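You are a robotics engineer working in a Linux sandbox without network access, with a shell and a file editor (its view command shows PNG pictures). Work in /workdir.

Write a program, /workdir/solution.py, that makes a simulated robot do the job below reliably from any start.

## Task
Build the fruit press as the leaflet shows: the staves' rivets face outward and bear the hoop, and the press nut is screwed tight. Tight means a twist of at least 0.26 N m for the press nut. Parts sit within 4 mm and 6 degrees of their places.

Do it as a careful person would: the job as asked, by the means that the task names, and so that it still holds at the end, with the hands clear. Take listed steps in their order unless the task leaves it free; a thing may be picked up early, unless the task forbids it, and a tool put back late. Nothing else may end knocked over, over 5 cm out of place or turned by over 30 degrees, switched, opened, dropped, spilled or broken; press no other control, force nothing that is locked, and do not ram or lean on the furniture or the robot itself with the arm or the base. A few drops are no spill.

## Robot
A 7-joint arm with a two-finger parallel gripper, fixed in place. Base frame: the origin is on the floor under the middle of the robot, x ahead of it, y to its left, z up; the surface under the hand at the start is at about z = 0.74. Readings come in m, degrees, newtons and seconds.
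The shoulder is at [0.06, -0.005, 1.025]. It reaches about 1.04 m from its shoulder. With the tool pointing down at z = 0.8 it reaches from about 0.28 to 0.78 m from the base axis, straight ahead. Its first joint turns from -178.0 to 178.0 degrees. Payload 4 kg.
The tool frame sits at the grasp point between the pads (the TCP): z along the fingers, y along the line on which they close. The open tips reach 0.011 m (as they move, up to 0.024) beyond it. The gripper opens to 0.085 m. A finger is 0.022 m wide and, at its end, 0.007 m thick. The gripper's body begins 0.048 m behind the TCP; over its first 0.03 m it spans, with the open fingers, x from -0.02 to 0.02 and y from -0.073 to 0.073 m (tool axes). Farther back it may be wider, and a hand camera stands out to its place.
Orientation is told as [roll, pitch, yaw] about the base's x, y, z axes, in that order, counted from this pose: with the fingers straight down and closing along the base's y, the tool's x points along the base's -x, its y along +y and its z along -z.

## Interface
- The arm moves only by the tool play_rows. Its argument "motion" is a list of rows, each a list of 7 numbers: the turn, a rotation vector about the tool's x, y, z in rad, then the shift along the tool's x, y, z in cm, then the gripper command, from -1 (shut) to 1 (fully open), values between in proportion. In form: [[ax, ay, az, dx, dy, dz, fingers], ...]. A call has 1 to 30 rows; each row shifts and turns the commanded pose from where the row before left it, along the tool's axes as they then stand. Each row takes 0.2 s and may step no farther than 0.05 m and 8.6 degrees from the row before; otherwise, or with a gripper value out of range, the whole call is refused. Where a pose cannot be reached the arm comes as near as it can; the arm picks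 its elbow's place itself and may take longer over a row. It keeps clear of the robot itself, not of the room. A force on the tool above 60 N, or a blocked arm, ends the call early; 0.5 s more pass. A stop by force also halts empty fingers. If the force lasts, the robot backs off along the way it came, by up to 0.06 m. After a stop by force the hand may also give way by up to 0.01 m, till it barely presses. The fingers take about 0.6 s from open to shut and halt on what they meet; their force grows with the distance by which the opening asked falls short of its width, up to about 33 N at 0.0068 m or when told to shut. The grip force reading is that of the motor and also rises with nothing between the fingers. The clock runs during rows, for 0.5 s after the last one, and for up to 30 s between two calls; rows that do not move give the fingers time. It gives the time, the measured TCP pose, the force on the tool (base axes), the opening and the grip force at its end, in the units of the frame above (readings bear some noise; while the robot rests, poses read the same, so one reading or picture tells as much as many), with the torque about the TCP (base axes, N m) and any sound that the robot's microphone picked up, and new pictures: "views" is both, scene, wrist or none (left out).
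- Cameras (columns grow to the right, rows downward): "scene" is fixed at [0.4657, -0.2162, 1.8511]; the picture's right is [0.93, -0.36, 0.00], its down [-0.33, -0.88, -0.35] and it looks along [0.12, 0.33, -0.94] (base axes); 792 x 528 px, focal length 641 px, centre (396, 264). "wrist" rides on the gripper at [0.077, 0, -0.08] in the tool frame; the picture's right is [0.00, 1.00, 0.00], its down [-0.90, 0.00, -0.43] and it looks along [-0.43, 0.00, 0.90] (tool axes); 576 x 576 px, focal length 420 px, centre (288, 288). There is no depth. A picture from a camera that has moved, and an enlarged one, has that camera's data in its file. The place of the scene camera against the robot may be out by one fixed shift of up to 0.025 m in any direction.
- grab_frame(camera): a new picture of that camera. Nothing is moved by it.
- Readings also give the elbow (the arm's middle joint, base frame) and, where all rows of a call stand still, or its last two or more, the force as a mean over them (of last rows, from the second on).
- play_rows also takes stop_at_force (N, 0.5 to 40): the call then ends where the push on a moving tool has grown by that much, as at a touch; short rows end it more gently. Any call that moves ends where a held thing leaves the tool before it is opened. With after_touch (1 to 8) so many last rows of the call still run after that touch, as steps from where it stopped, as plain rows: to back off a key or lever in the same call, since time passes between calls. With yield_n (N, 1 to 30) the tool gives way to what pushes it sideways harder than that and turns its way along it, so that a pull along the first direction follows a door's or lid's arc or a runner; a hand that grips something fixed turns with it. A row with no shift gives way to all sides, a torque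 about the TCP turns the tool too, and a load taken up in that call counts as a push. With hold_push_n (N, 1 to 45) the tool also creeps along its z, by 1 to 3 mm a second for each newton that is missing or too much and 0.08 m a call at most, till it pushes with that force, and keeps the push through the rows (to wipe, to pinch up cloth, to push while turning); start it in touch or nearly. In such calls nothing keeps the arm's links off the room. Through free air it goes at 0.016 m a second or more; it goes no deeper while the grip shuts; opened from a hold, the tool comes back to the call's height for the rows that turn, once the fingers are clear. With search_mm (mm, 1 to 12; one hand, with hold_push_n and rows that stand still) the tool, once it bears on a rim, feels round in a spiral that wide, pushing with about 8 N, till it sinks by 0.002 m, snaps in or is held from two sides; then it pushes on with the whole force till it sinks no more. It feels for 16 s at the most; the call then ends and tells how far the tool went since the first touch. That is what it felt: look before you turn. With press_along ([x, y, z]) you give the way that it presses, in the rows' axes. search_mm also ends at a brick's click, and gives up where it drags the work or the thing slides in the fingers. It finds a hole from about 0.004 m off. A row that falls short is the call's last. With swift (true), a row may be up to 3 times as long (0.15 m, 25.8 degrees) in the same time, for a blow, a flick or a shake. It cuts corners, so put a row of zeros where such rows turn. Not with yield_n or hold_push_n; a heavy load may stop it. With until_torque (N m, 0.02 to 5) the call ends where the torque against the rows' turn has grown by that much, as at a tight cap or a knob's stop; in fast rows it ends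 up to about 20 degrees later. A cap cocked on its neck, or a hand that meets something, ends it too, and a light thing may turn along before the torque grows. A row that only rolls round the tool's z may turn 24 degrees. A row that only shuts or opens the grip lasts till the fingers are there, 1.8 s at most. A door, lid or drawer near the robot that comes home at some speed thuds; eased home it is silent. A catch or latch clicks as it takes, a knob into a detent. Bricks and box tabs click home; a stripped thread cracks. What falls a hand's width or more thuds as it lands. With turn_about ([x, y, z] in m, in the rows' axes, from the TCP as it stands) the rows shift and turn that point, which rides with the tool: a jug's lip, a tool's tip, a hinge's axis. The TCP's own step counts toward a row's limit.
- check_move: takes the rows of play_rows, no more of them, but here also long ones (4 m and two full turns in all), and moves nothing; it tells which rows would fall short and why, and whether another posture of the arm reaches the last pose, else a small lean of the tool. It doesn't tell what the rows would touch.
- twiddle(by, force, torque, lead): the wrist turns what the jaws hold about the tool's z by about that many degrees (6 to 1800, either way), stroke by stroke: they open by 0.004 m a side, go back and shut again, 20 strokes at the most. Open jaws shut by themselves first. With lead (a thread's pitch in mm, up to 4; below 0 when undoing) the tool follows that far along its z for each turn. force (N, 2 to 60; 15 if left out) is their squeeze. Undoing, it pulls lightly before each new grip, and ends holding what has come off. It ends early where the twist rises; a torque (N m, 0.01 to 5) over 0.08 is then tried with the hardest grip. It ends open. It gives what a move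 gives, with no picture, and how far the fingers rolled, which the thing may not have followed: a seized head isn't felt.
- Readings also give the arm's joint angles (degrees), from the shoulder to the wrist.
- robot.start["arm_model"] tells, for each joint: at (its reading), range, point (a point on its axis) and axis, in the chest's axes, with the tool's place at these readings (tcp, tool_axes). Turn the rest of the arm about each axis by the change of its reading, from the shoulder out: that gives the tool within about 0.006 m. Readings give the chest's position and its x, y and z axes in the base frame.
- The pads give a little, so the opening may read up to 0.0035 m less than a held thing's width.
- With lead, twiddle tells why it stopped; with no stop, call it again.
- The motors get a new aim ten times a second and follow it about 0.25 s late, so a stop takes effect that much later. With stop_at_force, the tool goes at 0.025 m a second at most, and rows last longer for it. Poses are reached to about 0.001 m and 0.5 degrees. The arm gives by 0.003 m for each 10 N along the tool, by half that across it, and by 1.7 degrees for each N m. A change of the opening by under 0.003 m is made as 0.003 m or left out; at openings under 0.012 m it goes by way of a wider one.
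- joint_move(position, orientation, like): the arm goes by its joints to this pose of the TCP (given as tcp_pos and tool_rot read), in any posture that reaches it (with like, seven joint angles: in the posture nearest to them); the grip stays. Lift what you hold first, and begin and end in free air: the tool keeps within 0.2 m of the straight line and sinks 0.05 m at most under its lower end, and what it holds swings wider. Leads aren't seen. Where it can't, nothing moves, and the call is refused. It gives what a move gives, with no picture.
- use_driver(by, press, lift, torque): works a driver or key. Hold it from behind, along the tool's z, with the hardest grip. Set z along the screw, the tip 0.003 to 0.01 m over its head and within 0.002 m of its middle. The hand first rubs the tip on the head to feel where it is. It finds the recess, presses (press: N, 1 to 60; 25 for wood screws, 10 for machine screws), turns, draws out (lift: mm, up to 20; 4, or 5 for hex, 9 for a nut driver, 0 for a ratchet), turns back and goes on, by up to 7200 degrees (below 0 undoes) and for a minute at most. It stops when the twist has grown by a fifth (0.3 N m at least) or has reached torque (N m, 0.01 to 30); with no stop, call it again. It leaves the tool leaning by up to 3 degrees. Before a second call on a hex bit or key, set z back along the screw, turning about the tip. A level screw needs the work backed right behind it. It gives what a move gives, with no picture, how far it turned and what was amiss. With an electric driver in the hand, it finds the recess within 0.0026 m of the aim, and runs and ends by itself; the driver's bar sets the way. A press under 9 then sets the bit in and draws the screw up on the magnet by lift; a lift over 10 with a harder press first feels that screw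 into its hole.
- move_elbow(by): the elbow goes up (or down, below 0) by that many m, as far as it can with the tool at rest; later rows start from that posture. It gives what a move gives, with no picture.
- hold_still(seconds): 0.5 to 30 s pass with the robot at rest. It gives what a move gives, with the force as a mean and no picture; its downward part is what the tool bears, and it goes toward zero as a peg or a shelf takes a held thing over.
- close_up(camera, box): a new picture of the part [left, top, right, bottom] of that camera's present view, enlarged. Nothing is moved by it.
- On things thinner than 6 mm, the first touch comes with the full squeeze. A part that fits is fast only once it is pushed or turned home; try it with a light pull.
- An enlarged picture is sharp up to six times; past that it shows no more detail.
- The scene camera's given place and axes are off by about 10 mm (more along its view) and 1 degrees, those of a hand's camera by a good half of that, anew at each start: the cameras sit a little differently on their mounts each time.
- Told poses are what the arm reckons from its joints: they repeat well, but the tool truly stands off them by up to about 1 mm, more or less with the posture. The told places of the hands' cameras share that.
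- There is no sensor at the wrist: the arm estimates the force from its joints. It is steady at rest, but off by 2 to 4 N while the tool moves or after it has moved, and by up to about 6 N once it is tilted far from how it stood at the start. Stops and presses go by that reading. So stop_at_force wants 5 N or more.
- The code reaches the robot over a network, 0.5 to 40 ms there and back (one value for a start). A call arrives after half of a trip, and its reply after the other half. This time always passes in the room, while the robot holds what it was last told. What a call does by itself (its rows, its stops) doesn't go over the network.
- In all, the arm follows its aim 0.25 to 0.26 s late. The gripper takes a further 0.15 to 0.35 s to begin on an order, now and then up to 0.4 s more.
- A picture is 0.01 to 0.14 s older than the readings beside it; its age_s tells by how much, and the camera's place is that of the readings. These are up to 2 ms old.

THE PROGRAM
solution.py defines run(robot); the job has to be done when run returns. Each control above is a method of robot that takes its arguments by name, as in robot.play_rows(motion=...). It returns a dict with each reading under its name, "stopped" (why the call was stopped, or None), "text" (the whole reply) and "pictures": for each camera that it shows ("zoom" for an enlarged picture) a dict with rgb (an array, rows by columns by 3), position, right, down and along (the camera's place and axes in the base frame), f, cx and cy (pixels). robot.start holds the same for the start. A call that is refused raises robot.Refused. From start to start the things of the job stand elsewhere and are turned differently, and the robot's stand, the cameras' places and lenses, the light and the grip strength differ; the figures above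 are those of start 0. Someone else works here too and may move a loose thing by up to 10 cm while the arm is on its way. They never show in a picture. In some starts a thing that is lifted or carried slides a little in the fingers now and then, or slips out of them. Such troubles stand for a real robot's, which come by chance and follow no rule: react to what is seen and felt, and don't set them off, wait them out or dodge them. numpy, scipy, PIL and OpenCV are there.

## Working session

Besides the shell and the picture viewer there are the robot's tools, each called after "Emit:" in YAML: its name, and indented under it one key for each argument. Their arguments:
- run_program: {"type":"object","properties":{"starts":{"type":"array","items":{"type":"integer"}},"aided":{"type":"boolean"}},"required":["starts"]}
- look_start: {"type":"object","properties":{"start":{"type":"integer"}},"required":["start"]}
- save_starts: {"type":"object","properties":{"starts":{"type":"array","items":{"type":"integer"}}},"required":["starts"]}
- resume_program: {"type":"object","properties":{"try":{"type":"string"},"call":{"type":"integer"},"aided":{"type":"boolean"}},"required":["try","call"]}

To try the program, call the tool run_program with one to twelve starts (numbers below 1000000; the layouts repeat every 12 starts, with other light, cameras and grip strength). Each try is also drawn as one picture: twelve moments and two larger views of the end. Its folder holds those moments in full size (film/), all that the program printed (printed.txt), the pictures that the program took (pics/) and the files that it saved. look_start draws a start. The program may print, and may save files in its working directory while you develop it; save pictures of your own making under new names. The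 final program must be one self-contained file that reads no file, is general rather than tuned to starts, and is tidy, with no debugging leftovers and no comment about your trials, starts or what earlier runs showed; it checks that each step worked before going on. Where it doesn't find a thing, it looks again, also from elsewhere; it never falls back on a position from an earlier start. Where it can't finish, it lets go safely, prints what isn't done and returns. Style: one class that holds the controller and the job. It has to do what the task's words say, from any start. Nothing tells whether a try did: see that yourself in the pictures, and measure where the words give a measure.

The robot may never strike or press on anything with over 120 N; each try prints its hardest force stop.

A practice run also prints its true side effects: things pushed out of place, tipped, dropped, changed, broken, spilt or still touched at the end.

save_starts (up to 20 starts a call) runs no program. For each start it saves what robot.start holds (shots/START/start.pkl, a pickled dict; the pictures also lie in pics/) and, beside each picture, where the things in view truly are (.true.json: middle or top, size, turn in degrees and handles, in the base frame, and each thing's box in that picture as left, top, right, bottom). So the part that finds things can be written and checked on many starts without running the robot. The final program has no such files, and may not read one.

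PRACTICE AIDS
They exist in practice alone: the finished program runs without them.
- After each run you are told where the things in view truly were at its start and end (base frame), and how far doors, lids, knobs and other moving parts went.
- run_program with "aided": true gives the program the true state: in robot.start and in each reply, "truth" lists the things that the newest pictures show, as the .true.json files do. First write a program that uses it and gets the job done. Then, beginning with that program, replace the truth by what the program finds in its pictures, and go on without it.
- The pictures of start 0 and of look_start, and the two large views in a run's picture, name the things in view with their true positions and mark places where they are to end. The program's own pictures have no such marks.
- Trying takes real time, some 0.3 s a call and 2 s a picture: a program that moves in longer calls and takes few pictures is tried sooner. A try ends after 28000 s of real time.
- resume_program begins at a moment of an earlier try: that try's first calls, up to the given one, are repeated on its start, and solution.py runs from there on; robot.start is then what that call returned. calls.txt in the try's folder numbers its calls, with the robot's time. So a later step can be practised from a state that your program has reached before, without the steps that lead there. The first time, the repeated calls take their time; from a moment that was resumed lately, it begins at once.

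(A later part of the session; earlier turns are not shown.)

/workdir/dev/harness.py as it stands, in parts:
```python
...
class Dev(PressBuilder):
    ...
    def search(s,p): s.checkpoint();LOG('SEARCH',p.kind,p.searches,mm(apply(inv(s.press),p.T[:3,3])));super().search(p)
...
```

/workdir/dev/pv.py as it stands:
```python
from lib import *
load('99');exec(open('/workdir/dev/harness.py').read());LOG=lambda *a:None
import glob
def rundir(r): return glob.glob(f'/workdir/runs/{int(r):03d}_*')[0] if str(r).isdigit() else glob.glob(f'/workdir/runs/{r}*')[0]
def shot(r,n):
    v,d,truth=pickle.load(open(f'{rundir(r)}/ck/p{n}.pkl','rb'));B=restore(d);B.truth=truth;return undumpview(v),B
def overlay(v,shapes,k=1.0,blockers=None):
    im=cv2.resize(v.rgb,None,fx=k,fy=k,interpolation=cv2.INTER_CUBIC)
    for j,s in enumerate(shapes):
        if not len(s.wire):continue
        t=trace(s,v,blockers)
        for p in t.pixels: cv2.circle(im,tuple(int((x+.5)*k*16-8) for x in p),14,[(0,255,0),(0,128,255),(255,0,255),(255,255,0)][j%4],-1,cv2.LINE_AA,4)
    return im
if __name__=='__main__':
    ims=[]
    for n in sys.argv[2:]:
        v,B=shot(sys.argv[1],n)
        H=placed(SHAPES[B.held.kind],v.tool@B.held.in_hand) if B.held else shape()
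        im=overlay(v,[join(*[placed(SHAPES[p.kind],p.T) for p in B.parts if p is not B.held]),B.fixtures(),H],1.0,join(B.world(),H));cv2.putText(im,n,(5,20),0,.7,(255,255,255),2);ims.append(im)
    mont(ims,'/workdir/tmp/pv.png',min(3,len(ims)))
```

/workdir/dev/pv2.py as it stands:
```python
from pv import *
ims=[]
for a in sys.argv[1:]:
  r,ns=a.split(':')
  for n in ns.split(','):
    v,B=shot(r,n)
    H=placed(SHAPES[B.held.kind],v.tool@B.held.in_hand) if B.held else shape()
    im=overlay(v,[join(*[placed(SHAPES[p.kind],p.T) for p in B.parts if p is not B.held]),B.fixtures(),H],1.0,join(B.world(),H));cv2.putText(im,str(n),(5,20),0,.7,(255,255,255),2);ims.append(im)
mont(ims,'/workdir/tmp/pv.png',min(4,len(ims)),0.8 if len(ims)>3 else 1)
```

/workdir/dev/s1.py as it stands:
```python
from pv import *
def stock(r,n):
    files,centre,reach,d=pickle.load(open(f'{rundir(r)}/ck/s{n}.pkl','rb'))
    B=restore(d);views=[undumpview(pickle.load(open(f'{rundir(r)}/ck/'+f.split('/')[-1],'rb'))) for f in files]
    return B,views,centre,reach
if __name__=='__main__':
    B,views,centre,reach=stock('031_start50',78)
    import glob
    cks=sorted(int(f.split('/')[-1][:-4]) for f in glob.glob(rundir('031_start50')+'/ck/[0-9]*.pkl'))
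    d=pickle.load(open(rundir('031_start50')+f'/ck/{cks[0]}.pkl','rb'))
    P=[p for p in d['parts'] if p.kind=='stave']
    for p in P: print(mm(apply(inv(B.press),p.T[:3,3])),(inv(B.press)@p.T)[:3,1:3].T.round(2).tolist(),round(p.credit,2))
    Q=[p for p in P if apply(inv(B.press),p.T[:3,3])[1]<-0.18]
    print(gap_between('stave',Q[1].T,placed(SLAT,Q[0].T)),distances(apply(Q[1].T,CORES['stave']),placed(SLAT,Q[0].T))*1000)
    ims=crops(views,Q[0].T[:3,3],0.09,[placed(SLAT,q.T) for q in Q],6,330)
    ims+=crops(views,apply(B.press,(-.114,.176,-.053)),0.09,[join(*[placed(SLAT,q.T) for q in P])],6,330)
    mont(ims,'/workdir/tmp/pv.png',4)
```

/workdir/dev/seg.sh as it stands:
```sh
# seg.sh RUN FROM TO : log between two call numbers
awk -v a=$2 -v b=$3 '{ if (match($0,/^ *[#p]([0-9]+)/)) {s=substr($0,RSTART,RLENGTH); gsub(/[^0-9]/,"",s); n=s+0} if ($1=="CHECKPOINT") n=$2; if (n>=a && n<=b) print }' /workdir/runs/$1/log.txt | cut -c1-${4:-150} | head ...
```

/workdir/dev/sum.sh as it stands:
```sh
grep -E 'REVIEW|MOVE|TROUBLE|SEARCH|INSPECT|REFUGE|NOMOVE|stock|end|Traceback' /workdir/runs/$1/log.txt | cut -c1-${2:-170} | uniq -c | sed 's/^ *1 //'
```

Emit:
run_program:
  starts: [73,74,75,76,77,78]

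```text
start 73: the program ran to its end; ended at 4375 s after 2700 calls; force stops 0; side effects: press hoop was dropped, not set down; press disc was dropped, not set down; press plate was dropped, not set down; picture: runs/036_start73/film.png
truly, at the start (base frame, m): press stave middle [0.423, 0.339, 0.757], turned -120.0 degrees; press stave middle [0.541, 0.492, 0.757], turned 42.0 degrees; press stave middle [0.491, 0.392, 0.757], turned -143.0 degrees; press stave middle [0.337, 0.311, 0.757], turned 169.0 degrees; press stave middle [0.66, 0.408, 0.748], turned 46.0 degrees; press stave middle [0.324, 0.585, 0.795], turned 13.0 degrees; press stave middle [0.465, 0.58, 0.757], turned -153.0 degrees; press stave middle [0.397, 0.633, 0.752], turned 131.0 degrees; press stave middle [0.481, 0.46, 0.774], turned -86.0 degrees; press stave middle [0.401, 0.251, 0.757], turned 142.0 degrees; pressing block middle [0.203, 0.482, 0.764], turned 165.0 degrees; pressing block middle [0.285, 0.322, 0.769], turned -130.0 degrees; drain tube middle [0.245, 0.389, 0.793], turned -60.0 degrees; press hoop middle [0.837, 0.139, 0.76], turned 117.0 degrees; pressing plate middle [0.684, -0.047, 0.767], turned -9.0 degrees; thrust disc middle [0.759, -0.148, 0.757], turned 151.0 degrees
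truly, at the end (base frame, m): press stave middle [0.548, 0.181, 0.842], turned -45.0 degrees; press stave middle [0.531, 0.216, 0.842], turned -81.0 degrees; press stave middle [0.64, 0.271, 0.842], turned 135.0 degrees; press stave middle [0.584, 0.161, 0.842], turned -9.0 degrees; press stave middle [0.658, 0.236, 0.842], turned 99.0 degrees; press stave middle [0.566, 0.283, 0.842], turned -153.0 degrees; press stave middle [0.624, 0.167, 0.842], turned 27.0 degrees; press stave middle [0.604, 0.289, 0.842], turned 171.0 degrees; press stave middle [0.538, 0.255, 0.842], turned -117.0 degrees; press stave middle [0.654, 0.197, 0.842], turned 63.0 degrees; pressing block middle [0.612, 0.253, 0.902], turned -35.0 degrees; pressing block middle [0.622, 0.199, 0.91], turned -84.0 degrees; press hoop middle [0.596, 0.223, 0.88], turned 135.0 degrees; pressing plate middle [0.593, 0.227, 0.888], turned -36.0 degrees; thrust disc middle [0.594, 0.226, 0.934], turned -55.0 degrees; brass washer middle [1.058, 0.068, 0.741], turned -9.0 degrees
Setback: the drain tube has slipped out of the fingers
Setback: the stave has slipped out of the fingers
Setback: the fingers did not close on the stave as they should
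Setback: the stave has slipped out of the fingers
Setback: the stave is not where it was
Setback: the stave has slipped out of the fingers
Setback: the stave has slipped out of the fingers
Setback: the hoop has slipped out of the fingers
Setback: the hoop has slipped out of the fingers
Setback: there is no clear path
Setback: the plate has slipped out of the fingers
Setback: the block has slipped out of the fingers
Setback: the thrust disc has slipped out of the fingers
Setback: the thrust disc has slipped out of the fingers
Setback: the washer has slipped out of the fingers
Setback: the fingers did not close on the washer as they should
Setback: the fingers did not close on the washer as they should
Setback: the fingers did not close on the washer as they should
Setback: the fingers did not close on the washer as they should
Setback: the fingers did not close on the washer as they should
Setback: the fingers did not close on the washer as they should
Setback: the fingers did not close on the washer as they should
Setback: the fingers did not close on the washer as they should
Setback: the fingers did not close on the washer as they should
Setback: the fingers did not close on the washer as they should
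Setback: the fingers did not close on the washer as they should
Setback: the fingers did not close on the washer as they should
Setback: the fingers did not close on the washer as they should
Setback: the fingers did not close on the washer as they should
Setback: the fingers did not close on the washer as they should
Setback: the fingers did not close on the washer as they should
Setback: the fingers did not close on the washer as they should
Setback: the fingers did not close on the washer as they should
Not done: washer not in place, press nut not in place, press nut not tight

start 74: the program ran to its end; ended at 1306 s after 964 calls; force stops 0; side effects: none; picture: runs/036_start74/film.png
truly, at the start (base frame, m): press stave middle [0.429, 0.363, 0.755], turned 92.0 degrees; press stave middle [0.462, 0.482, 0.795], turned -25.0 degrees; press stave middle [0.48, 0.427, 0.757], turned 89.0 degrees; press stave middle [0.774, 0.19, 0.761], turned -134.0 degrees; press stave middle [0.392, 0.452, 0.755], turned 178.0 degrees; press stave middle [0.756, 0.154, 0.754], turned -45.0 degrees; press stave middle [0.74, 0.397, 0.752], turned 147.0 degrees; press stave middle [0.458, 0.323, 0.757], turned -97.0 degrees; press stave middle [0.549, 0.186, 0.757], turned -172.0 degrees; press stave middle [0.801, 0.321, 0.746], turned 88.0 degrees; pressing block middle [0.471, 0.259, 0.769], turned -167.0 degrees; pressing block middle [0.378, 0.053, 0.751], turned -135.0 degrees; drain tube middle [0.633, 0.435, 0.793], turned 64.0 degrees; press hoop middle [0.651, -0.228, 0.76], turned -77.0 degrees; pressing plate middle [0.455, -0.205, 0.767], turned -146.0 degrees; thrust disc middle [0.479, -0.472, 0.746], turned -100.0 degrees
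truly, at the end (base frame, m): press stave middle [0.462, 0.482, 0.795], turned -25.0 degrees; press stave middle [0.48, 0.427, 0.757], turned 89.0 degrees; press stave middle [0.774, 0.19, 0.761], turned -134.0 degrees; press stave middle [0.392, 0.452, 0.755], turned 178.0 degrees; press stave middle [0.756, 0.154, 0.754], turned -45.0 degrees; press stave middle [0.74, 0.397, 0.752], turned 147.0 degrees; press stave middle [0.681, 0.256, 0.806], turned 89.0 degrees; press stave middle [0.801, 0.321, 0.746], turned 88.0 degrees; pressing block middle [0.471, 0.259, 0.769], turned -167.0 degrees; pressing block middle [0.378, 0.053, 0.751], turned -135.0 degrees; drain tube middle [0.574, 0.034, 0.829], turned 68.0 degrees; press hoop middle [0.651, -0.228, 0.76], turned -77.0 degrees; pressing plate middle [0.455, -0.205, 0.767], turned -146.0 degrees; thrust disc middle [0.479, -0.472, 0.746], turned -100.0 degrees; brass washer middle [0.505, -0.338, 0.76], turned -90.0 degrees; press nut middle [0.66, -0.443, 0.755], turned -1.0 degrees
Setback: the drain tube has slipped out of the fingers
Setback: the fingers did not close on the drain tube as they should
Not done: drain tube not in place, stave not in place, hoop not in place, plate not in place, block not in place, thrust disc not in place, washer not in place, press nut not in place, press nut not tight

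start 75: the program ran to its end; ended at 2959 s after 2033 calls; force stops 0; side effects: none; picture: runs/036_start75/film.png
truly, at the start (base frame, m): press stave middle [0.323, 0.366, 0.757], turned -156.0 degrees; press stave middle [0.198, 0.66, 0.795], turned -126.0 degrees; press stave middle [0.319, 0.448, 0.757], turned -121.0 degrees; press stave middle [0.51, 0.521, 0.757], turned -126.0 degrees; press stave middle [0.123, 0.52, 0.754], turned -4.0 degrees; press stave middle [0.199, 0.426, 0.757], turned -151.0 degrees; press stave middle [0.44, 0.44, 0.757], turned -136.0 degrees; press stave middle [0.565, 0.526, 0.795], turned 128.0 degrees; press stave middle [0.256, 0.688, 0.795], turned -140.0 degrees; press stave middle [0.273, 0.609, 0.756], turned 67.0 degrees; pressing block middle [0.407, 0.68, 0.758], turned -26.0 degrees; pressing block middle [0.279, 0.322, 0.769], turned 127.0 degrees; drain tube middle [0.422, 0.583, 0.793], turned 166.0 degrees; press hoop middle [0.745, 0.186, 0.76], turned -45.0 degrees; pressing plate middle [0.601, 0.106, 0.767], turned -45.0 degrees; thrust disc middle [0.858, 0.049, 0.757], turned 174.0 degrees
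truly, at the end (base frame, m): press stave middle [0.478, 0.251, 0.842], turned -45.0 degrees; press stave middle [0.553, 0.239, 0.842], turned 27.0 degrees; press stave middle [0.514, 0.233, 0.842], turned -9.0 degrees; press stave middle [0.569, 0.343, 0.842], turned 135.0 degrees; press stave middle [0.46, 0.287, 0.842], turned -81.0 degrees; press stave middle [0.466, 0.326, 0.842], turned -117.0 degrees; press stave middle [0.494, 0.355, 0.842], turned -153.0 degrees; press stave middle [0.534, 0.361, 0.842], turned 171.0 degrees; press stave middle [0.587, 0.307, 0.842], turned 99.0 degrees; press stave middle [0.581, 0.268, 0.842], turned 63.0 degrees; pressing block middle [0.5, 0.275, 0.902], turned -46.0 degrees; pressing block middle [0.546, 0.319, 0.902], turned -45.0 degrees; drain tube middle [0.524, 0.296, 0.829], turned 37.0 degrees; press hoop middle [0.524, 0.298, 0.88], turned -45.0 degrees; pressing plate middle [0.523, 0.297, 0.888], turned -46.0 degrees; thrust disc middle [0.523, 0.296, 0.926], turned 170.0 degrees
Setback: the drain tube has slipped out of the fingers
Setback: the stave has slipped out of the fingers
Setback: the stave has slipped out of the fingers
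Setback: the stave has slipped out of the fingers
Setback: the stave has slipped out of the fingers
Setback: the stave has slipped out of the fingers
Setback: the stave has slipped out of the fingers
Setback: the stave is not where it was
Setback: the stave does not go in
Setback: the stave has slipped out of the fingers
Setback: the stave has slipped out of the fingers
Setback: the plate has slipped out of the fingers
Setback: the block has slipped out of the fingers
Setback: the washer has slipped out of the fingers
Setback: the press nut has slipped out of the fingers
The press is built and its nut is tight.

start 76: the program ran to its end; ended at 2918 s after 1943 calls; force stops 0; side effects: none; picture: runs/036_start76/film.png
truly, at the start (base frame, m): press stave middle [0.616, 0.302, 0.757], turned 1.0 degrees; press stave middle [0.581, 0.12, 0.773], turned 106.0 degrees; press stave middle [0.509, 0.099, 0.762], turned 173.0 degrees; press stave middle [0.509, 0.226, 0.757], turned -112.0 degrees; press stave middle [0.71, 0.391, 0.795], turned 10.0 degrees; press stave middle [0.417, 0.331, 0.752], turned -46.0 degrees; press stave middle [0.428, 0.128, 0.752], turned -101.0 degrees; press stave middle [0.658, 0.345, 0.784], turned -98.0 degrees; press stave middle [0.395, 0.183, 0.795], turned -130.0 degrees; press stave middle [0.438, 0.238, 0.757], turned 167.0 degrees; pressing block middle [0.72, 0.343, 0.769], turned -2.0 degrees; pressing block middle [0.393, -0.106, 0.758], turned -85.0 degrees; drain tube middle [0.604, 0.403, 0.782], turned 159.0 degrees; press hoop middle [0.707, -0.276, 0.76], turned -89.0 degrees; pressing plate middle [0.5, -0.25, 0.767], turned -90.0 degrees; thrust disc middle [0.508, -0.571, 0.746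], turned 146.0 degrees
truly, at the end (base frame, m): press stave middle [0.6, -0.122, 0.842], turned 18.0 degrees; press stave middle [0.56, -0.122, 0.842], turned -18.0 degrees; press stave middle [0.6, 0.001, 0.842], turned 163.0 degrees; press stave middle [0.632, -0.098, 0.842], turned 54.0 degrees; press stave middle [0.528, -0.022, 0.842], turned -126.0 degrees; press stave middle [0.528, -0.098, 0.842], turned -54.0 degrees; press stave middle [0.515, -0.06, 0.842], turned -90.0 degrees; press stave middle [0.645, -0.061, 0.842], turned 90.0 degrees; press stave middle [0.561, 0.001, 0.842], turned -162.0 degrees; press stave middle [0.633, -0.023, 0.842], turned 126.0 degrees; pressing block middle [0.548, -0.06, 0.902], turned -91.0 degrees; pressing block middle [0.611, -0.061, 0.902], turned 89.0 degrees; press hoop middle [0.58, -0.061, 0.88], turned 90.0 degrees; pressing plate middle [0.58, -0.061, 0.888], turned -90.0 degrees; thrust disc middle [0.579, -0.061, 0.926], turned 141.0 degrees; brass washer middle [0.579, -0.06, 0.933], turned 151.0 degrees
Setback: the stave has slipped out of the fingers
Setback: the stave has slipped out of the fingers
Setback: the stave has slipped out of the fingers
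Setback: the fingers did not close on the stave as they should
Setback: the stave has slipped out of the fingers
Setback: the stave has slipped out of the fingers
Setback: the block has slipped out of the fingers
Setback: the thrust disc has slipped out of the fingers
Setback: the washer has slipped out of the fingers
Setback: the washer has slipped out of the fingers
Setback: the press nut has slipped out of the fingers
Setback: the press nut has slipped out of the fingers
The press is built and its nut is tight.

start 77: the program ran to its end; ended at 4781 s after 3004 calls; force stops 0; side effects: none; picture: runs/036_start77/film.png
truly, at the start (base frame, m): press stave middle [0.697, -0.043, 0.757], turned -87.0 degrees; press stave middle [0.631, -0.131, 0.757], turned 118.0 degrees; press stave middle [0.72, -0.297, 0.757], turned -58.0 degrees; press stave middle [0.807, -0.25, 0.754], turned -164.0 degrees; press stave middle [0.792, 0.03, 0.748], turned 41.0 degrees; press stave middle [0.755, -0.143, 0.766], turned 151.0 degrees; press stave middle [0.807, -0.114, 0.772], turned 174.0 degrees; press stave middle [0.853, -0.292, 0.752], turned 159.0 degrees; press stave middle [0.742, -0.022, 0.806], turned -11.0 degrees; press stave middle [0.56, -0.095, 0.757], turned 89.0 degrees; pressing block middle [0.588, -0.052, 0.769], turned 134.0 degrees; pressing block middle [0.647, 0.023, 0.769], turned 57.0 degrees; drain tube middle [0.481, -0.066, 0.782], turned -32.0 degrees; press hoop middle [0.412, -0.573, 0.76], turned 65.0 degrees; pressing plate middle [0.279, -0.358, 0.767], turned -39.0 degrees; thrust disc middle [0.148, -0.407, 0.752], turned -174.0 degrees
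truly, at the end (base frame, m): press stave middle [0.48, -0.368, 0.842], turned -27.0 degrees; press stave middle [0.519, -0.375, 0.842], turned 9.0 degrees; press stave middle [0.464, -0.266, 0.842], turned -135.0 degrees; press stave middle [0.446, -0.301, 0.842], turned -99.0 degrees; press stave middle [0.573, -0.321, 0.842], turned 81.0 degrees; press stave middle [0.588, -0.321, 0.802], turned 146.0 degrees; press stave middle [0.452, -0.341, 0.842], turned -63.0 degrees; press stave middle [0.566, -0.282, 0.842], turned 117.0 degrees; press stave middle [0.539, -0.253, 0.842], turned 153.0 degrees; press stave middle [0.499, -0.247, 0.842], turned -171.0 degrees; pressing block middle [0.588, -0.052, 0.769], turned 134.0 degrees; pressing block middle [0.647, 0.023, 0.769], turned 57.0 degrees; drain tube middle [0.51, -0.311, 0.829], turned -53.0 degrees; press hoop middle [0.412, -0.573, 0.76], turned 65.0 degrees; pressing plate middle [0.279, -0.358, 0.767], turned -39.0 degrees; thrust disc middle [0.147, -0.405, 0.751], turned -174.0 degrees
Setback: the drain tube has slipped out of the fingers
Setback: the stave has slipped out of the fingers
Setback: the stave has slipped out of the fingers
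Setback: the stave has slipped out of the fingers
Setback: the stave is not where it was
Setback: the stave has slipped out of the fingers
Setback: the stave has slipped out of the fingers
Setback: the stave has slipped out of the fingers
Setback: the stave is not where it was
Setback: the stave is not where it was
Setback: the stave does not go in
Setback: the stave does not go in
Setback: the stave does not go in
Setback: the stave does not go in
Setback: the stave is not where it was
Setback: the stave has slipped out of the fingers
Setback: the stave has slipped out of the fingers
Setback: the stave is not where it was
Setback: the stave has slipped out of the fingers
Setback: the stave has slipped out of the fingers
Setback: the stave has slipped out of the fingers
Setback: the stave has slipped out of the fingers
Setback: the stave has slipped out of the fingers
Setback: the stave has slipped out of the fingers
Not done: stave not in place, hoop not in place, plate not in place, block not in place, thrust disc not in place, washer not in place, press nut not in place, press nut not tight

start 78: the program ran to its end; ended at 2359 s after 1687 calls; force stops 0; side effects: none; picture: runs/036_start78/film.png
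truly, at the start (base frame, m): press stave middle [0.813, -0.107, 0.746], turned 139.0 degrees; press stave middle [0.626, -0.185, 0.757], turned -47.0 degrees; press stave middle [0.359, -0.143, 0.752], turned 48.0 degrees; press stave middle [0.527, -0.294, 0.757], turned -61.0 degrees; press stave middle [0.443, -0.503, 0.756], turned -123.0 degrees; press stave middle [0.528, -0.07, 0.757], turned -2.0 degrees; press stave middle [0.485, -0.173, 0.757], turned -85.0 degrees; press stave middle [0.672, 0.08, 0.747], turned -31.0 degrees; press stave middle [0.607, -0.401, 0.795], turned 60.0 degrees; press stave middle [0.42, -0.242, 0.766], turned 7.0 degrees; pressing block middle [0.713, -0.318, 0.751], turned 18.0 degrees; pressing block middle [0.437, -0.114, 0.769], turned 85.0 degrees; drain tube middle [0.722, -0.052, 0.753], turned 131.0 degrees; press hoop middle [0.257, -0.603, 0.76], turned -135.0 degrees; pressing plate middle [-0.036, -0.645, 0.762], turned 44.0 degrees; thrust disc middle [0.035, -0.469, 0.754], turned 165.0 degrees
truly, at the end (base frame, m): press stave middle [0.338, -0.439, 0.842], turned -27.0 degrees; press stave middle [0.432, -0.392, 0.842], turned 81.0 degrees; press stave middle [0.425, -0.352, 0.842], turned 117.0 degrees; press stave middle [0.397, -0.324, 0.842], turned 153.0 degrees; press stave middle [0.413, -0.427, 0.842], turned 44.0 degrees; press stave middle [0.358, -0.318, 0.842], turned -171.0 degrees; press stave middle [0.322, -0.336, 0.842], turned -135.0 degrees; press stave middle [0.304, -0.372, 0.842], turned -99.0 degrees; press stave middle [0.31, -0.411, 0.842], turned -63.0 degrees; press stave middle [0.378, -0.443, 0.842], turned 9.0 degrees; pressing block middle [0.713, -0.318, 0.751],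 turned 18.0 degrees; pressing block middle [0.437, -0.114, 0.769], turned 85.0 degrees; drain tube middle [0.367, -0.382, 0.829], turned 13.0 degrees; press hoop middle [0.412, -0.494, 0.81], turned -30.0 degrees; pressing plate middle [-0.036, -0.645, 0.762], turned 44.0 degrees; thrust disc middle [0.034, -0.468, 0.754], turned 164.0 degrees
Setback: the drain tube has slipped out of the fingers
Setback: the drain tube has slipped out of the fingers
Setback: the stave has slipped out of the fingers
Setback: the stave has slipped out of the fingers
Setback: the stave has slipped out of the fingers
Setback: the stave has slipped out of the fingers
Setback: the stave has slipped out of the fingers
Setback: the hoop has slipped out of the fingers
Not done: hoop not in place, plate not in place, block not in place, thrust disc not in place, washer not in place, press nut not in place, press nut not tight
```

```bash
cd /workdir; sh dev/sum.sh 036_start73 190 | awk '/REVIEW/{f=1} f' | head -70
```

```text
REVIEW [('st', 0.56, 1, 8.6, 0.8, 1.4), ('st', 0.56, 1, 6.6, 0.5, 0.6), ('st', 0.6, 1, 3.5, 0.9, 1.1), ('st', 0.59, 1, 5.0, 0.8, 0.6), ('dr', 0.7, 1, 0.0, 0.9, 0.3), ('st', 0.55, 1, 5.1, 0.6
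MOVE hoop>flat firm c3.5 w4 g7 l15/15 sure True to [220.0, 40.0, -46.0] from [233.1, 110.0, -47.3]
MOVE hoop>press firm c2.5 w12 g7 l15/15 sure True to [0.0, 0.0, 70.5] from [219.9, 39.1, -48.9]
TROUBLE chaos drop hoop [129.6, 57.2, 238.2]
TROUBLE 1440 RuntimeError('the hoop has slipped out of the fingers')
SEARCH hoop 0 [34.2, 21.6, 246.0]
  stock s1458 6 views; new [] lacking {'hoop': 1}
SEARCH hoop 1 [34.2, 21.6, 246.0]
  stock s1486 9 views; new [('hoop', 0.48, [167, 192, -51], 1, 0)] lacking {}
MOVE hoop>press firm c3.9 w12 g7 l55/60 sure True to [0.0, 0.0, 70.5] from [167.4, 191.6, -51.1]
TROUBLE chaos drop hoop [80.2, 167.7, 400.0]
TROUBLE 1500 RuntimeError('the hoop has slipped out of the fingers')
SEARCH hoop 0 [33.3, 134.3, 371.2]
  stock s1518 6 views; new [('hoop', 0.55, [48, 166, -48], 1, 0)] lacking {}
MOVE hoop>flat firm c3.9 w4 g7 l9/15 sure True to [220.0, 40.0, -46.0] from [48.4, 165.8, -47.9]
TROUBLE 1527 RuntimeError('there is no clear path')
REFUGE flat [220.0, 40.0, -46.0]
MOVE hoop>flat firm c3.4 w4 g7 l0/0 sure True to [220.0, 40.0, -46.0] from [221.1, 39.6, -48.8]
MOVE hoop>press firm c3.1 w12 g7 l15/15 sure True to [0.0, 0.0, 70.5] from [220.2, 40.4, -49.0]
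MOVE plate>press firm c1.2 w32 g7 l30/30 sure True to [0.0, 0.0, 79.0] from [257.2, -129.4, -40.8]
TROUBLE chaos drop plate [187.2, -57.8, 127.0]
TROUBLE 1600 RuntimeError('the plate has slipped out of the fingers')
SEARCH plate 0 [149.4, -38.1, 162.3]
  stock s1618 6 views; new [('plate', 0.69, [166, -49, -40], 1, 0)] lacking {}
MOVE plate>press firm c1.2 w32 g7 l30/30 sure True to [0.0, 0.0, 79.0] from [165.9, -48.7, -40.4]
MOVE block>press firm c0.8 w54 g7 l14/15 sure True to [1.5, -31.8, 93.0] from [-286.1, -151.1, -39.7]
MOVE block>press firm c0.9 w54 g7 l12/0 sure True to [-1.6, 32.1, 93.0] from [-458.0, -96.4, -45.6]
TROUBLE chaos drop block [-402.0, -20.6, 85.7]
TROUBLE 1687 RuntimeError('the block has slipped out of the fingers')
SEARCH block 0 [-302.6, 32.4, 140.8]
  stock s1706 6 views; new [('block', 0.67, [-244, 38, -39], 1, 0)] lacking {}
MOVE block>press firm c1.0 w54 g7 l14/15 sure True to [-1.6, 32.1, 93.0] from [-244.4, 38.1, -39.3]
MOVE thrust disc>press firm c1.5 w58 g7 l14/15 sure True to [0.0, 0.0, 117.0] from [381.1, -148.2, -52.4]
TROUBLE chaos drop thrust disc [223.1, -45.9, 86.8]
TROUBLE 1747 RuntimeError('the thrust disc has slipped out of the fingers')
SEARCH thrust disc 0 [160.8, -21.9, 125.2]
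  stock s1765 6 views; new [('thrus', 0.78, [207, -41, -53], 1, 0)] lacking {}
MOVE thrust disc>press firm c1.5 w58 g7 l1/0 sure True to [0.0, 0.0, 117.0] from [207.0, -41.2, -52.7]
TROUBLE chaos drop thrust disc [81.3, 6.8, 196.5]
TROUBLE 1779 RuntimeError('the thrust disc has slipped out of the fingers')
SEARCH thrust disc 0 [-0.3, 0.1, 219.3]
  stock s1798 6 views; new [] lacking {'thrust disc': 1}
SEARCH thrust disc 1 [-0.3, 0.1, 219.3]
  stock s1825 9 views; new [('thrus', 0.7, [146, 72, -52], 1, 0)] lacking {}
MOVE thrust disc>press firm c1.5 w58 g7 l14/15 sure True to [0.0, 0.0, 117.0] from [146.3, 72.1, -52.3]
MOVE washer>press firm c2.9 w36 g7 l12/15 sure True to [0.0, -0.0, 129.5] from [378.1, -74.5, -49.6]
TROUBLE chaos drop washer [314.5, -36.6, 33.8]
TROUBLE 1869 RuntimeError('the washer has slipped out of the fingers')
SEARCH washer 0 [208.1, 3.2, 95.3]
  stock s1887 6 views; new [('washe', 0.77, [255, -4, -57], 1, 0)] lacking {}
MOVE washer>press firm c4.6 w36 g7 l14/15 sure True to [0.0, -0.0, 129.5] from [254.7, -4.3, -57.4]
TROUBLE 1897 RuntimeError('the fingers did not close on the washer as they should')
SEARCH washer 0 [254.5, -4.4, -57.3]
  stock s1915 6 views; new [('washe', 0.74, [251, 2, -56], 1, 0)] lacking {}
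MOVE washer>press firm c3.8 w36 g7 l13/15 sure True to [0.0, -0.0, 129.5] from [250.8, 2.2, -56.5]
TROUBLE 1925 RuntimeError('the fingers did not close on the washer as they should')
SEARCH washer 0 [250.7, 2.2, -56.6]
  stock s1943 6 views; new [('washe', 0.74, [303, 82, -57], 1, 0)] lacking {}
MOVE washer>flat rough c3.8 w36 g7 l20/20 sure True to [-520.0, -80.0, -63.8] from [302.7, 81.6, -56.9]
TROUBLE 1953 RuntimeError('the fingers did not close on the washer as they should')
SEARCH washer 0 [302.6, 81.4, -57.0]
  stock s1971 6 views; new [('washe', 0.8, [306, 82, -57], 1, 0)] lacking {}
MOVE washer>flat rough c4.7 w36 g7 l50/50 sure True to [-520.0, -80.0, -64.2] from [305.6, 82.1, -57.3]
TROUBLE 1981 RuntimeError('the fingers did not close on the washer as they should')
SEARCH washer 0 [305.6, 82.2, -57.2]
  stock s1999 6 views; new [('washe', 0.79, [310, 87, -57], 1, 0)] lacking {}
MOVE washer>flat rough c4.0 w36 g7 l20/20 sure True to [-520.0, -80.0, -64.1] from [310.3, 87.3, -57.0]
TROUBLE 2009 RuntimeError('the fingers did not close on the washer as they should')
SEARCH washer 0 [310.4, 87.5, -57.1]
  stock s2027 6 views; new [('washe', 0.78, [311, 90, -57], 1, 0)] lacking {}
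```

```bash
cd /workdir && sh dev/sum.sh 036_start74 170 | head -40; echo; sh dev/sum.sh 036_start78 170 | awk '/REVIEW/{f=1} f' | head -12
```

```text
  stock s77 22 views; new [('block', 0.78, [-13, -203, -57], 1, 0), ('thrus', 0.77, [512, -101, -64], 1, 0), ('plate', 0.76, [245, -125, -41], 1, 0), ('block', 0.73, [-21
MOVE drain tube>press firm c1.6 w26 g7 l30/30 sure True to [0.0, 0.0, 20.5] from [-395.1, 52.9, -15.1]
TROUBLE 100 RuntimeError('the drain tube has slipped out of the fingers')
SEARCH drain tube 0 [-0.4, -0.5, 111.1]
TROUBLE base drift [0.0, 0.0, 3.3] [-5.0, -5.1, -0.0]
  stock s116 5 views; new [] lacking {'drain tube': 1}
SEARCH drain tube 1 [-0.4, -0.5, 111.1]
  stock s143 9 views; new [] lacking {'drain tube': 1}
SEARCH drain tube 2 [-0.4, -0.5, 111.1]
  stock s210 22 views; new [] lacking {'drain tube': 1}
SEARCH drain tube 3 [-0.4, -0.5, 111.1]
  stock s277 22 views; new [] lacking {'drain tube': 1}
SEARCH drain tube 4 [-0.4, -0.5, 111.1]
  stock s344 22 views; new [('drain', 0.35, [0, -1, 112], 1, 0)] lacking {}
MOVE drain tube>press firm c1.6 w26 g7 l28/30 sure True to [5.1, -5.0, 20.5] from [0.2, -1.0, 112.1]
TROUBLE 354 RuntimeError('the fingers did not close on the drain tube as they should')
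SEARCH drain tube 0 [0.1, -1.2, 112.9]
  stock s372 6 views; new [] lacking {'drain tube': 1}
SEARCH drain tube 1 [0.1, -1.2, 112.9]
  stock s399 9 views; new [] lacking {'drain tube': 1}
SEARCH drain tube 2 [0.1, -1.2, 112.9]
  stock s466 22 views; new [] lacking {'drain tube': 1}
SEARCH drain tube 3 [0.1, -1.2, 112.9]
  stock s533 22 views; new [] lacking {'drain tube': 1}
SEARCH drain tube 4 [0.1, -1.2, 112.9]
  stock s600 22 views; new [] lacking {'drain tube': 1}
  stock s667 22 views; new [] lacking {'drain tube': 1}
  stock s734 22 views; new [] lacking {'drain tube': 1}
  stock s801 22 views; new [] lacking {'drain tube': 1}
  stock s869 22 views; new [] lacking {'drain tube': 1}
  stock s936 22 views; new [('drain', 0.31, [416, 301, -52], 1, 0)] lacking {}
NOMOVE ['drain tube'] 41
MOVE stave>rack firm c4.0 w30 g4 l25/60 sure False to [-217.0, 95.0, -3.0] from [-146.0, -30.7, -48.2]
NOMOVE ['drain tube'] 28
CHECKPOINT 964 end clock 1306.3 real 1332 cpu 313 rss 582 {'play': 498, 'hold': 151, 'grab': 173, 'clos': 3}

REVIEW [('st', 0.69, 1, 4.6, 0.9, 1.6), ('st', 0.67, 1, 7.8, 0.4, 0.5), ('st', 0.63, 1, 7.6, 0.3, 0.9), ('st', 0.69, 1, 5.1, 0.7, 1.3), ('dr', 0.81, 1, 0.0, 1.0, 0.2), ('
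MOVE hoop>press firm c2.4 w12 g7 l15/15 sure True to [0.0, 0.0, 70.5] from [234.8, 78.0, -47.6]
TROUBLE chaos drop hoop [105.5, 102.1, 433.2]
TROUBLE 1101 RuntimeError('the hoop has slipped out of the fingers')
SEARCH hoop 0 [63.8, 78.5, 439.1]
  stock s1119 6 views; new [] lacking {'hoop': 1}
SEARCH hoop 1 [63.8, 78.5, 439.1]
  stock s1146 9 views; new [] lacking {'hoop': 1}
SEARCH hoop 2 [63.8, 78.5, 439.1]
  stock s1215 22 views; new [] lacking {'hoop': 1}
SEARCH hoop 3 [63.8, 78.5, 439.1]
  stock s1282 22 views; new [] lacking {'hoop': 1}
```

View /workdir/runs/036_start73/film.png

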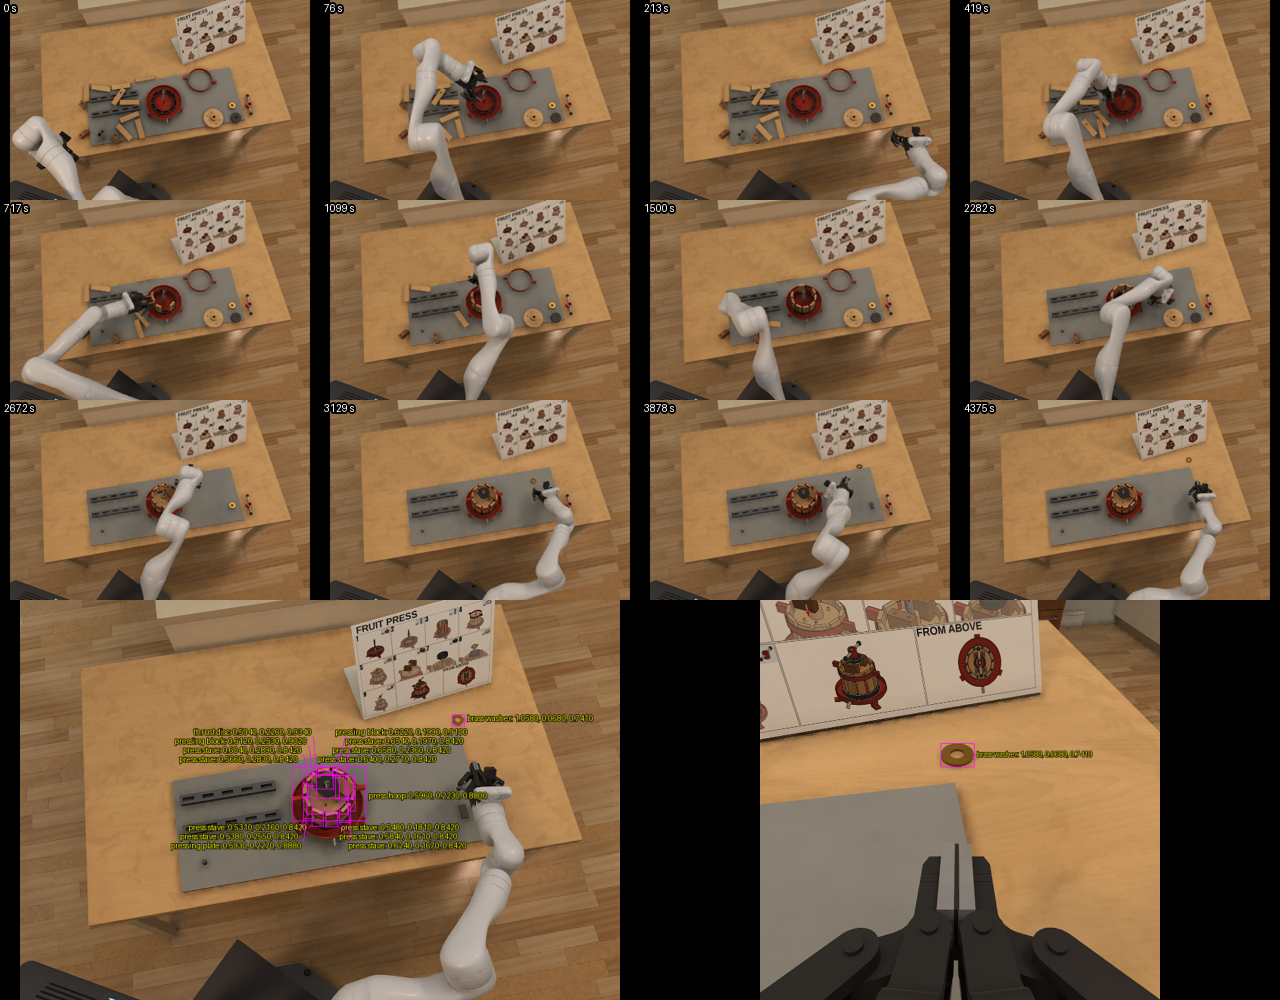

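```bash
cd /workdir && sh dev/seg.sh 036_start74 77 101 190 70; cd dev; python3 pv2.py 036_start74:80,89,92,94 2>&1 | tail -3; ls ../runs/036_start74/ck | grep -E '^p(8|9|10)[0-9].pkl'
```

```text
CHECKPOINT 77  clock 87.0 real 258 cpu 60 rss 582 {'play': 25, 'hold': 11, 'grab': 15, 'clos': 3}
MOVE drain tube>press firm c1.6 w26 g7 l30/30 sure True to [0.0, 0.0, 20.5] from [-395.1, 52.9, -15.1]
   #78 r30  t123.7 F[-1.9, -0.4, -0.6] Mz0.01 w39.6 z0.9901  
   #79 r13  t126.8 F[-3.7, -0.4, -0.8] Mz0.16 w39.6 z0.8993  
  p81 confirm drain tube credit 0.74 [-0.2, -0.0, 0.0] [-0.0, -0.2, -0.0] 
   #82 r2  t128.7 F[-0.7, 0.8, 1.9] Mz-0.02 w39.6 z0.8659  
   #83 r5 stop_a=8 t130.2 F[-1.3, 1.0, 0.4] Mz-0.1 w39.6 z0.8459  
   #84 r4 stop_a=6 t131.5 F[-1.3, 0.1, -0.2] Mz-0.05 w39.6 z0.8395  
   #85 r1  t132.8 F[-2.1, -0.6, -0.3] Mz0.03 w25.6 z0.8393  
   #86 r4 stop_a=20 t134.1 F[-2.1, -0.4, -1.8] Mz-0.06 w25.6 z0.8515  
   #87 r3  t135.2 F[-1.9, -0.1, -0.7] Mz0.06 w25.6 z0.8842  
   #88 r14  t138.6 F[-1.7, -0.2, -3.1] Mz0.11 w25.6 z1.0742  
  p90 hold credit 0.89 [0.1, -0.0, -0.0] [-0.5, -0.1, -0.2]
   #91 r1  t140.3 F[-1.2, -0.3, -3.3] Mz0.03 w25.6 z1.0727  
  bring 198.0 -> [0.0, -0.2, -0.1] [-0.1, -0.1, 198.0]
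   #94 r4 stop_a=8 t142.7 F[-1.7, 0.4, -3.2] Mz0.01 w25.6 z1.0575  
  bring 183.0 -> [0.0, -0.2, 0.3] [0.8, -0.1, 182.8]
  p96 hold credit 0.89 [0.0, 0.1, -0.0] [-0.0, -0.0, 0.1]
  p96 sight [-0.0, 0.1, 0.0]
   #97 r2 stop_a=6 t144.8 F[-1.6, 0.6, -1.9] Mz0.02 w25.6 z1.0547  
  bring 180.5 -> [0.1, -0.1, -0.2] [-0.0, 0.3, 180.0]
   #98 r2 stop_a=6 t145.7 F[-2.6, 0.5, -2.0] Mz0.01 w25.6 z1.0531  
  bring 178.0 -> [0.1, -0.1, -0.1] [-0.6, -0.5, 178.4]
   #99 r12 stop_a=6 t148.7 F[-0.7, -0.2, -2.8] Mz0.03 w25.6 z1.0413  
  bring 167.0 -> [-0.2, 0.4, 0.3] [0.2, 0.7, 166.5]
   #100 r30 stop_a=10 t152.8 F[-0.9, -1.4, 0.6] Mz0.26 w14.0 z0.9653 stopped in row 18: the force on the tool changed by as much as was ask 
TROUBLE 100 RuntimeError('the drain tube has slipped out of the fingers')
CHECKPOINT 100  clock 152.8 real 301 cpu 60 rss 582 {'play': 63, 'hold': 14, 'grab': 18, 'clos': 3}
SEARCH drain tube 0 [-0.4, -0.5, 111.1]
   #101 r8  t154.5 F[-1.7, -1.2, -0.6] Mz0.15 w0.0 z1.0276 stopped in row 4: the held thing left the tool; the commanded pose is  
    v,d,truth=pickle.load(open(f'{rundir(r)}/ck/p{n}.pkl','rb'));B=restore(d);B.truth=truth;return undumpview(v),B
                          ~~~~^^^^^^^^^^^^^^^^^^^^^^^^^^^^^^^^^
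FileNotFoundError: [Errno 2] No such file or directory: '/workdir/runs/036_start74/ck/p80.pkl'
p104.pkl
p107.pkl
p81.pkl
p90.pkl
p93.pkl
p96.pkl
```

```bash
cd /workdir && sh dev/seg.sh 036_start73 1540 1870 150 900 | grep -E 'MOVE|TROUBLE|bring -7|confirm|thud|click|sound' | head -70; grep -c . runs/036_start73/printed.txt; grep -iE "thud" runs/036_start73/log.txt | cut -c1-200 | head -30
```

```text
  p1541 confirm hoop credit 0.72 [0.2, -0.3, 0.2] [0.0, -0.2, -0.0] 
  bring -7.0 -> [-0.0, -0.1, 0.1] [0.4, 0.4, -2.1]
  p1558 confirm hoop credit 0.71 [0.1, -0.1, -0.6] [0.4, 0.1, -0.0] 
MOVE hoop>press firm c3.1 w12 g7 l15/15 sure True to [0.0, 0.0, 70.5] from [220.2, 40.4, -49.0]
  p1561 confirm hoop credit 0.79 [0.1, -0.1, 0.0] [0.1, 0.1, 0.1] 
  bring -7.0 -> [-0.2, -0.4, 0.1] [0.5, -0.3, 2.1]
  p1586 confirm hoop credit 0.68 [-0.1, -0.1, -0.1] [0.2, -0.2, 0.3] 
MOVE plate>press firm c1.2 w32 g7 l30/30 sure True to [0.0, 0.0, 79.0] from [257.2, -129.4, -40.8]
  p1589 confirm plate credit 0.82 [-0.2, 0.0, -0.0] [0.0, 0.2, -0.0] 
TROUBLE chaos drop plate [187.2, -57.8, 127.0]
TROUBLE 1600 RuntimeError('the plate has slipped out of the fingers')
MOVE plate>press firm c1.2 w32 g7 l30/30 sure True to [0.0, 0.0, 79.0] from [165.9, -48.7, -40.4]
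  p1621 confirm plate credit 0.85 [0.0, 0.0, 0.1] [0.0, 0.0, -0.1] 
  bring -7.0 -> [0.1, 0.3, -0.4] [0.4, -0.2, 0.7]
  p1646 confirm plate credit 0.82 [0.1, -0.1, 0.1] [0.1, 0.1, 1.3] 
MOVE block>press firm c0.8 w54 g7 l14/15 sure True to [1.5, -31.8, 93.0] from [-286.1, -151.1, -39.7]
  p1649 confirm block credit 0.80 [-0.1, -0.1, -0.0] [0.0, 0.0, -0.0] 
  bring -7.0 -> [-0.1, 0.2, 0.1] [-0.2, 0.2, 0.6]
  p1673 confirm block credit 0.79 [0.1, -0.0, 0.1] [0.0, -0.1, 0.2] 
MOVE block>press firm c0.9 w54 g7 l12/0 sure True to [-1.6, 32.1, 93.0] from [-458.0, -96.4, -45.6]
  p1676 confirm block credit 0.81 [-0.0, -0.2, -0.2] [0.0, 0.1, -0.1] 
TROUBLE chaos drop block [-402.0, -20.6, 85.7]
TROUBLE 1687 RuntimeError('the block has slipped out of the fingers')
MOVE block>press firm c1.0 w54 g7 l14/15 sure True to [-1.6, 32.1, 93.0] from [-244.4, 38.1, -39.3]
  p1709 confirm block credit 0.68 [0.3, -0.7, -0.0] [0.2, 0.1, 0.4] 
  bring -7.0 -> [-0.0, -0.2, 0.1] [0.2, -0.1, 0.0]
  p1733 confirm block credit 0.72 [-0.0, 0.1, 0.3] [0.2, 0.1, -0.0] 
MOVE thrust disc>press firm c1.5 w58 g7 l14/15 sure True to [0.0, 0.0, 117.0] from [381.1, -148.2, -52.4]
  p1736 confirm thrust disc credit 0.66 [0.0, 0.0, 0.0] [-0.1, 0.2, 0.1] 
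TROUBLE chaos drop thrust disc [223.1, -45.9, 86.8]
TROUBLE 1747 RuntimeError('the thrust disc has slipped out of the fingers')
MOVE thrust disc>press firm c1.5 w58 g7 l1/0 sure True to [0.0, 0.0, 117.0] from [207.0, -41.2, -52.7]
  p1768 confirm thrust disc credit 0.68 [0.0, 0.2, -0.0] [-0.1, 0.0, 0.1] 
TROUBLE chaos drop thrust disc [81.3, 6.8, 196.5]
TROUBLE 1779 RuntimeError('the thrust disc has slipped out of the fingers')
MOVE thrust disc>press firm c1.5 w58 g7 l14/15 sure True to [0.0, 0.0, 117.0] from [146.3, 72.1, -52.3]
  p1828 confirm thrust disc credit 0.75 [-0.3, 0.2, 0.0] [0.0, 0.1, -0.1] 
  bring -7.0 -> [0.3, 0.1, -0.0] [-0.3, 2.1, -1.9]
  p1855 confirm thrust disc credit 0.43 [0.0, -0.0, 0.0] [-0.1, 0.1, 0.1] 
MOVE washer>press firm c2.9 w36 g7 l12/15 sure True to [0.0, -0.0, 129.5] from [378.1, -74.5, -49.6]
  p1858 confirm washer credit 0.69 [-0.1, -0.2, 0.0] [-0.2, 0.0, 0.1] 
TROUBLE chaos drop washer [314.5, -36.6, 33.8]
TROUBLE 1869 RuntimeError('the washer has slipped out of the fingers')
34
```

```bash
cd /workdir && ls runs/036_start73 runs/036_start73/film; head -5 runs/036_start73/calls.txt; for f in runs/0[23]*/log.txt; do grep -B2 "has slipped" $f | grep -E '^\s+#' | tail -n+1 | awk -v f=$f '{for(i=1;i<=NF;i++) if ($i ~ /^w[0-9]/) {w=substr($i,2)+0}; last=$0} {if (w>1.5) print f, $1, w}' ; done | wc -l; python3 - <<'E'
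import glob,re
for f in sorted(glob.glob('/workdir/runs/0[23]*/log.txt')):
    L=open(f).read().split('\n')
    for i,l in enumerate(L):
        if 'has slipped' in l:
            c=[x for x in L[i-4:i] if re.match(r'\s+#',x)][-1];w=float(re.search(r' w([\d.]+)',c).group(1))
            if w>1.5:
                n=[re.search(r' w([\d.]+)',x).group(1) for x in L[i:i+12] if re.match(r'\s+#',x)][:3]
                print(f[14:25],l[8:50],w,n,[x for x in L[:i] if x.startswith('MOVE')][-1][5:36])
E
```

```text
runs/036_start73:
calls.txt
ck
film
film.png
log.txt
pics
printed.txt
solution.py

runs/036_start73/film:
00_0s.png
01_76s.png
02_213s.png
03_419s.png
04_717s.png
05_1099s.png
06_1500s.png
07_2282s.png
08_2672s.png
09_3129s.png
10_3878s.png
11_4375s.png
1 2.8 s play_rows
2 3.9 s hold_still
3 3.9 s grab_frame
4 6.5 s play_rows
5 7.5 s hold_still
147
023_start34 751 RuntimeError('the stave has slipped ou 16.6 ['0.0', '0.0', '0.0'] stave>rack firm c3.0 w30 g7 l25
024_start29 514 RuntimeError('the stave has slipped ou 20.5 ['0.0', '0.0', '0.0'] stave>flat firm c4.6 w30 g7 l50
025_start41 455 RuntimeError('the stave has slipped ou 16.8 ['0.0', '0.0', '0.0'] stave>flat firm c1.6 w30 g7 l11
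029_start57 1375 RuntimeError('the thrust disc has sli 6.5 ['0.0', '0.0', '0.0'] thrust disc>press firm c1.1 w58
032_start64 1259 RuntimeError('the thrust disc has sli 4.8 ['0.0', '0.0', '0.0'] thrust disc>press firm c1.5 w58
032_start68 990 RuntimeError('the thrust disc has slip 40.9 ['0.0', '0.0', '0.0'] thrust disc>press firm c2.0 w58
036_start74 100 RuntimeError('the drain tube has slipp 14.0 ['0.0', '0.0', '0.0'] drain tube>press firm c1.6 w26 
```

```bash
cd /workdir && sh dev/sum.sh 036_start73 150 | awk '/s2027/{f=1} f' | grep -E 'MOVE|REFUGE|drift|NOMOVE' | head -40; awk '/^ *#/{split($0,a,"F\\["); split(a[2],b,"\\]"); split(b[1],c,", "); f=sqrt(c[1]^2+c[2]^2+c[3]^2); if (f>11) print}' runs/036_start73/log.txt | cut -c1-150 | head; cd dev; python3 pv2.py 036_start73:1733,1855 2>&1 | tail -1; cat s5.py
```

```text
MOVE washer>flat rough c4.0 w36 g7 l20/20 sure True to [-520.0, -80.0, -63.9] from [310.7, 90.0, -57.0]
MOVE washer>flat rough c4.7 w36 g7 l50/50 sure True to [-520.0, -80.0, -64.2] from [312.7, 92.1, -57.3]
MOVE washer>flat rough c4.7 w36 g7 l50/50 sure True to [-520.0, -80.0, -64.3] from [313.6, 98.0, -57.3]
MOVE washer>flat rough c5.0 w36 g7 l50/50 sure True to [-520.0, -80.0, -64.3] from [317.5, 103.1, -57.3]
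MOVE washer>flat rough c4.7 w36 g7 l50/50 sure True to [-520.0, -80.0, -64.4] from [321.1, 109.2, -57.2]
MOVE washer>flat rough c4.7 w36 g7 l50/50 sure True to [-520.0, -80.0, -64.1] from [321.7, 115.5, -57.2]
MOVE washer>flat rough c3.9 w36 g7 l35/35 sure True to [-520.0, -80.0, -63.6] from [322.6, 123.6, -56.4]
MOVE washer>flat rough c3.9 w36 g7 l35/35 sure True to [-520.0, -80.0, -63.6] from [331.0, 129.5, -56.3]
MOVE washer>flat rough c4.0 w36 g7 l35/35 sure True to [-520.0, -80.0, -63.7] from [336.7, 136.2, -56.2]
MOVE washer>flat rough c4.0 w36 g7 l35/35 sure True to [-520.0, -80.0, -63.5] from [344.6, 141.6, -56.4]
MOVE washer>flat rough c4.3 w36 g7 l35/35 sure True to [-520.0, -80.0, -63.7] from [350.0, 146.6, -56.2]
MOVE washer>flat rough c4.1 w36 g7 l35/35 sure True to [-520.0, -80.0, -63.7] from [356.8, 156.3, -56.1]
MOVE washer>flat rough c4.3 w36 g7 l50/50 sure True to [-520.0, -80.0, -63.7] from [365.2, 164.5, -56.1]
TROUBLE base drift [0.0, -0.0, 6.0] [-0.6, -0.9, 0.0]
MOVE push [-67.1, 33.6, 0.0] l55 from [374.1, 170.7, -59.7]
MOVE push [-73.1, 16.9, 0.0] l55 from [370.6, 180.7, -62.0]
NOMOVE ['washer'] 6
MOVE push [14.5, 3.7, -0.0] l40 from [364.3, 183.1, -67.4]
NOMOVE ['washer'] 8
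MOVE push [-33.0, 0.2, 0.0] l55 from [373.9, 183.7, -67.4]
NOMOVE ['washer'] 7
MOVE push [13.7, 6.0, -0.0] l40 from [353.3, 182.8, -67.4]
NOMOVE ['washer'] 7
MOVE push [14.3, 4.6, -0.0] l40 from [358.4, 182.9, -67.3]
NOMOVE ['washer'] 6
MOVE push [20.6, 3.8, -0.0] l40 from [364.8, 183.2, -67.3]
NOMOVE ['washer'] 7
MOVE push [13.1, 7.2, -0.0] l55 from [378.9, 186.1, -67.2]
NOMOVE ['washer'] 8
MOVE push [74.8, -6.1, -0.0] l55 from [388.3, 186.7, -67.3]
NOMOVE ['washer'] 11
MOVE push [-9.9, 11.3, 0.0] l55 from [435.3, 205.3, -67.1]
NOMOVE ['washer'] 13
MOVE push [10.4, 10.8, -0.0] l55 from [435.3, 211.8, -68.2]
NOMOVE ['washer'] 13
   #1848 r2 stop_a=14 t2699.2 F[-1.5, -5.0, 12.4] Mz0.19 w58.0 z0.9551  
   #1849 r2 stop_a=18 t2700.1 F[-2.4, -5.2, 14.9] Mz0.23 w58.0 z0.9487  
from s1 import *
# s5.py run:n:x,y,z(base):radius ...
ims=[]
for a in sys.argv[1:]:
    r,n,p,rd=a.split(':');B,views,centre,reach=stock(r,n);p=np.array(eval(p))
    print(r,mm(apply(inv(B.press),p)))
    ims+=crops(views,p,float(rd),[shapes_of(B.parts)],4,330,B.world())
mont(ims,'/workdir/tmp/pv.png',4)
```

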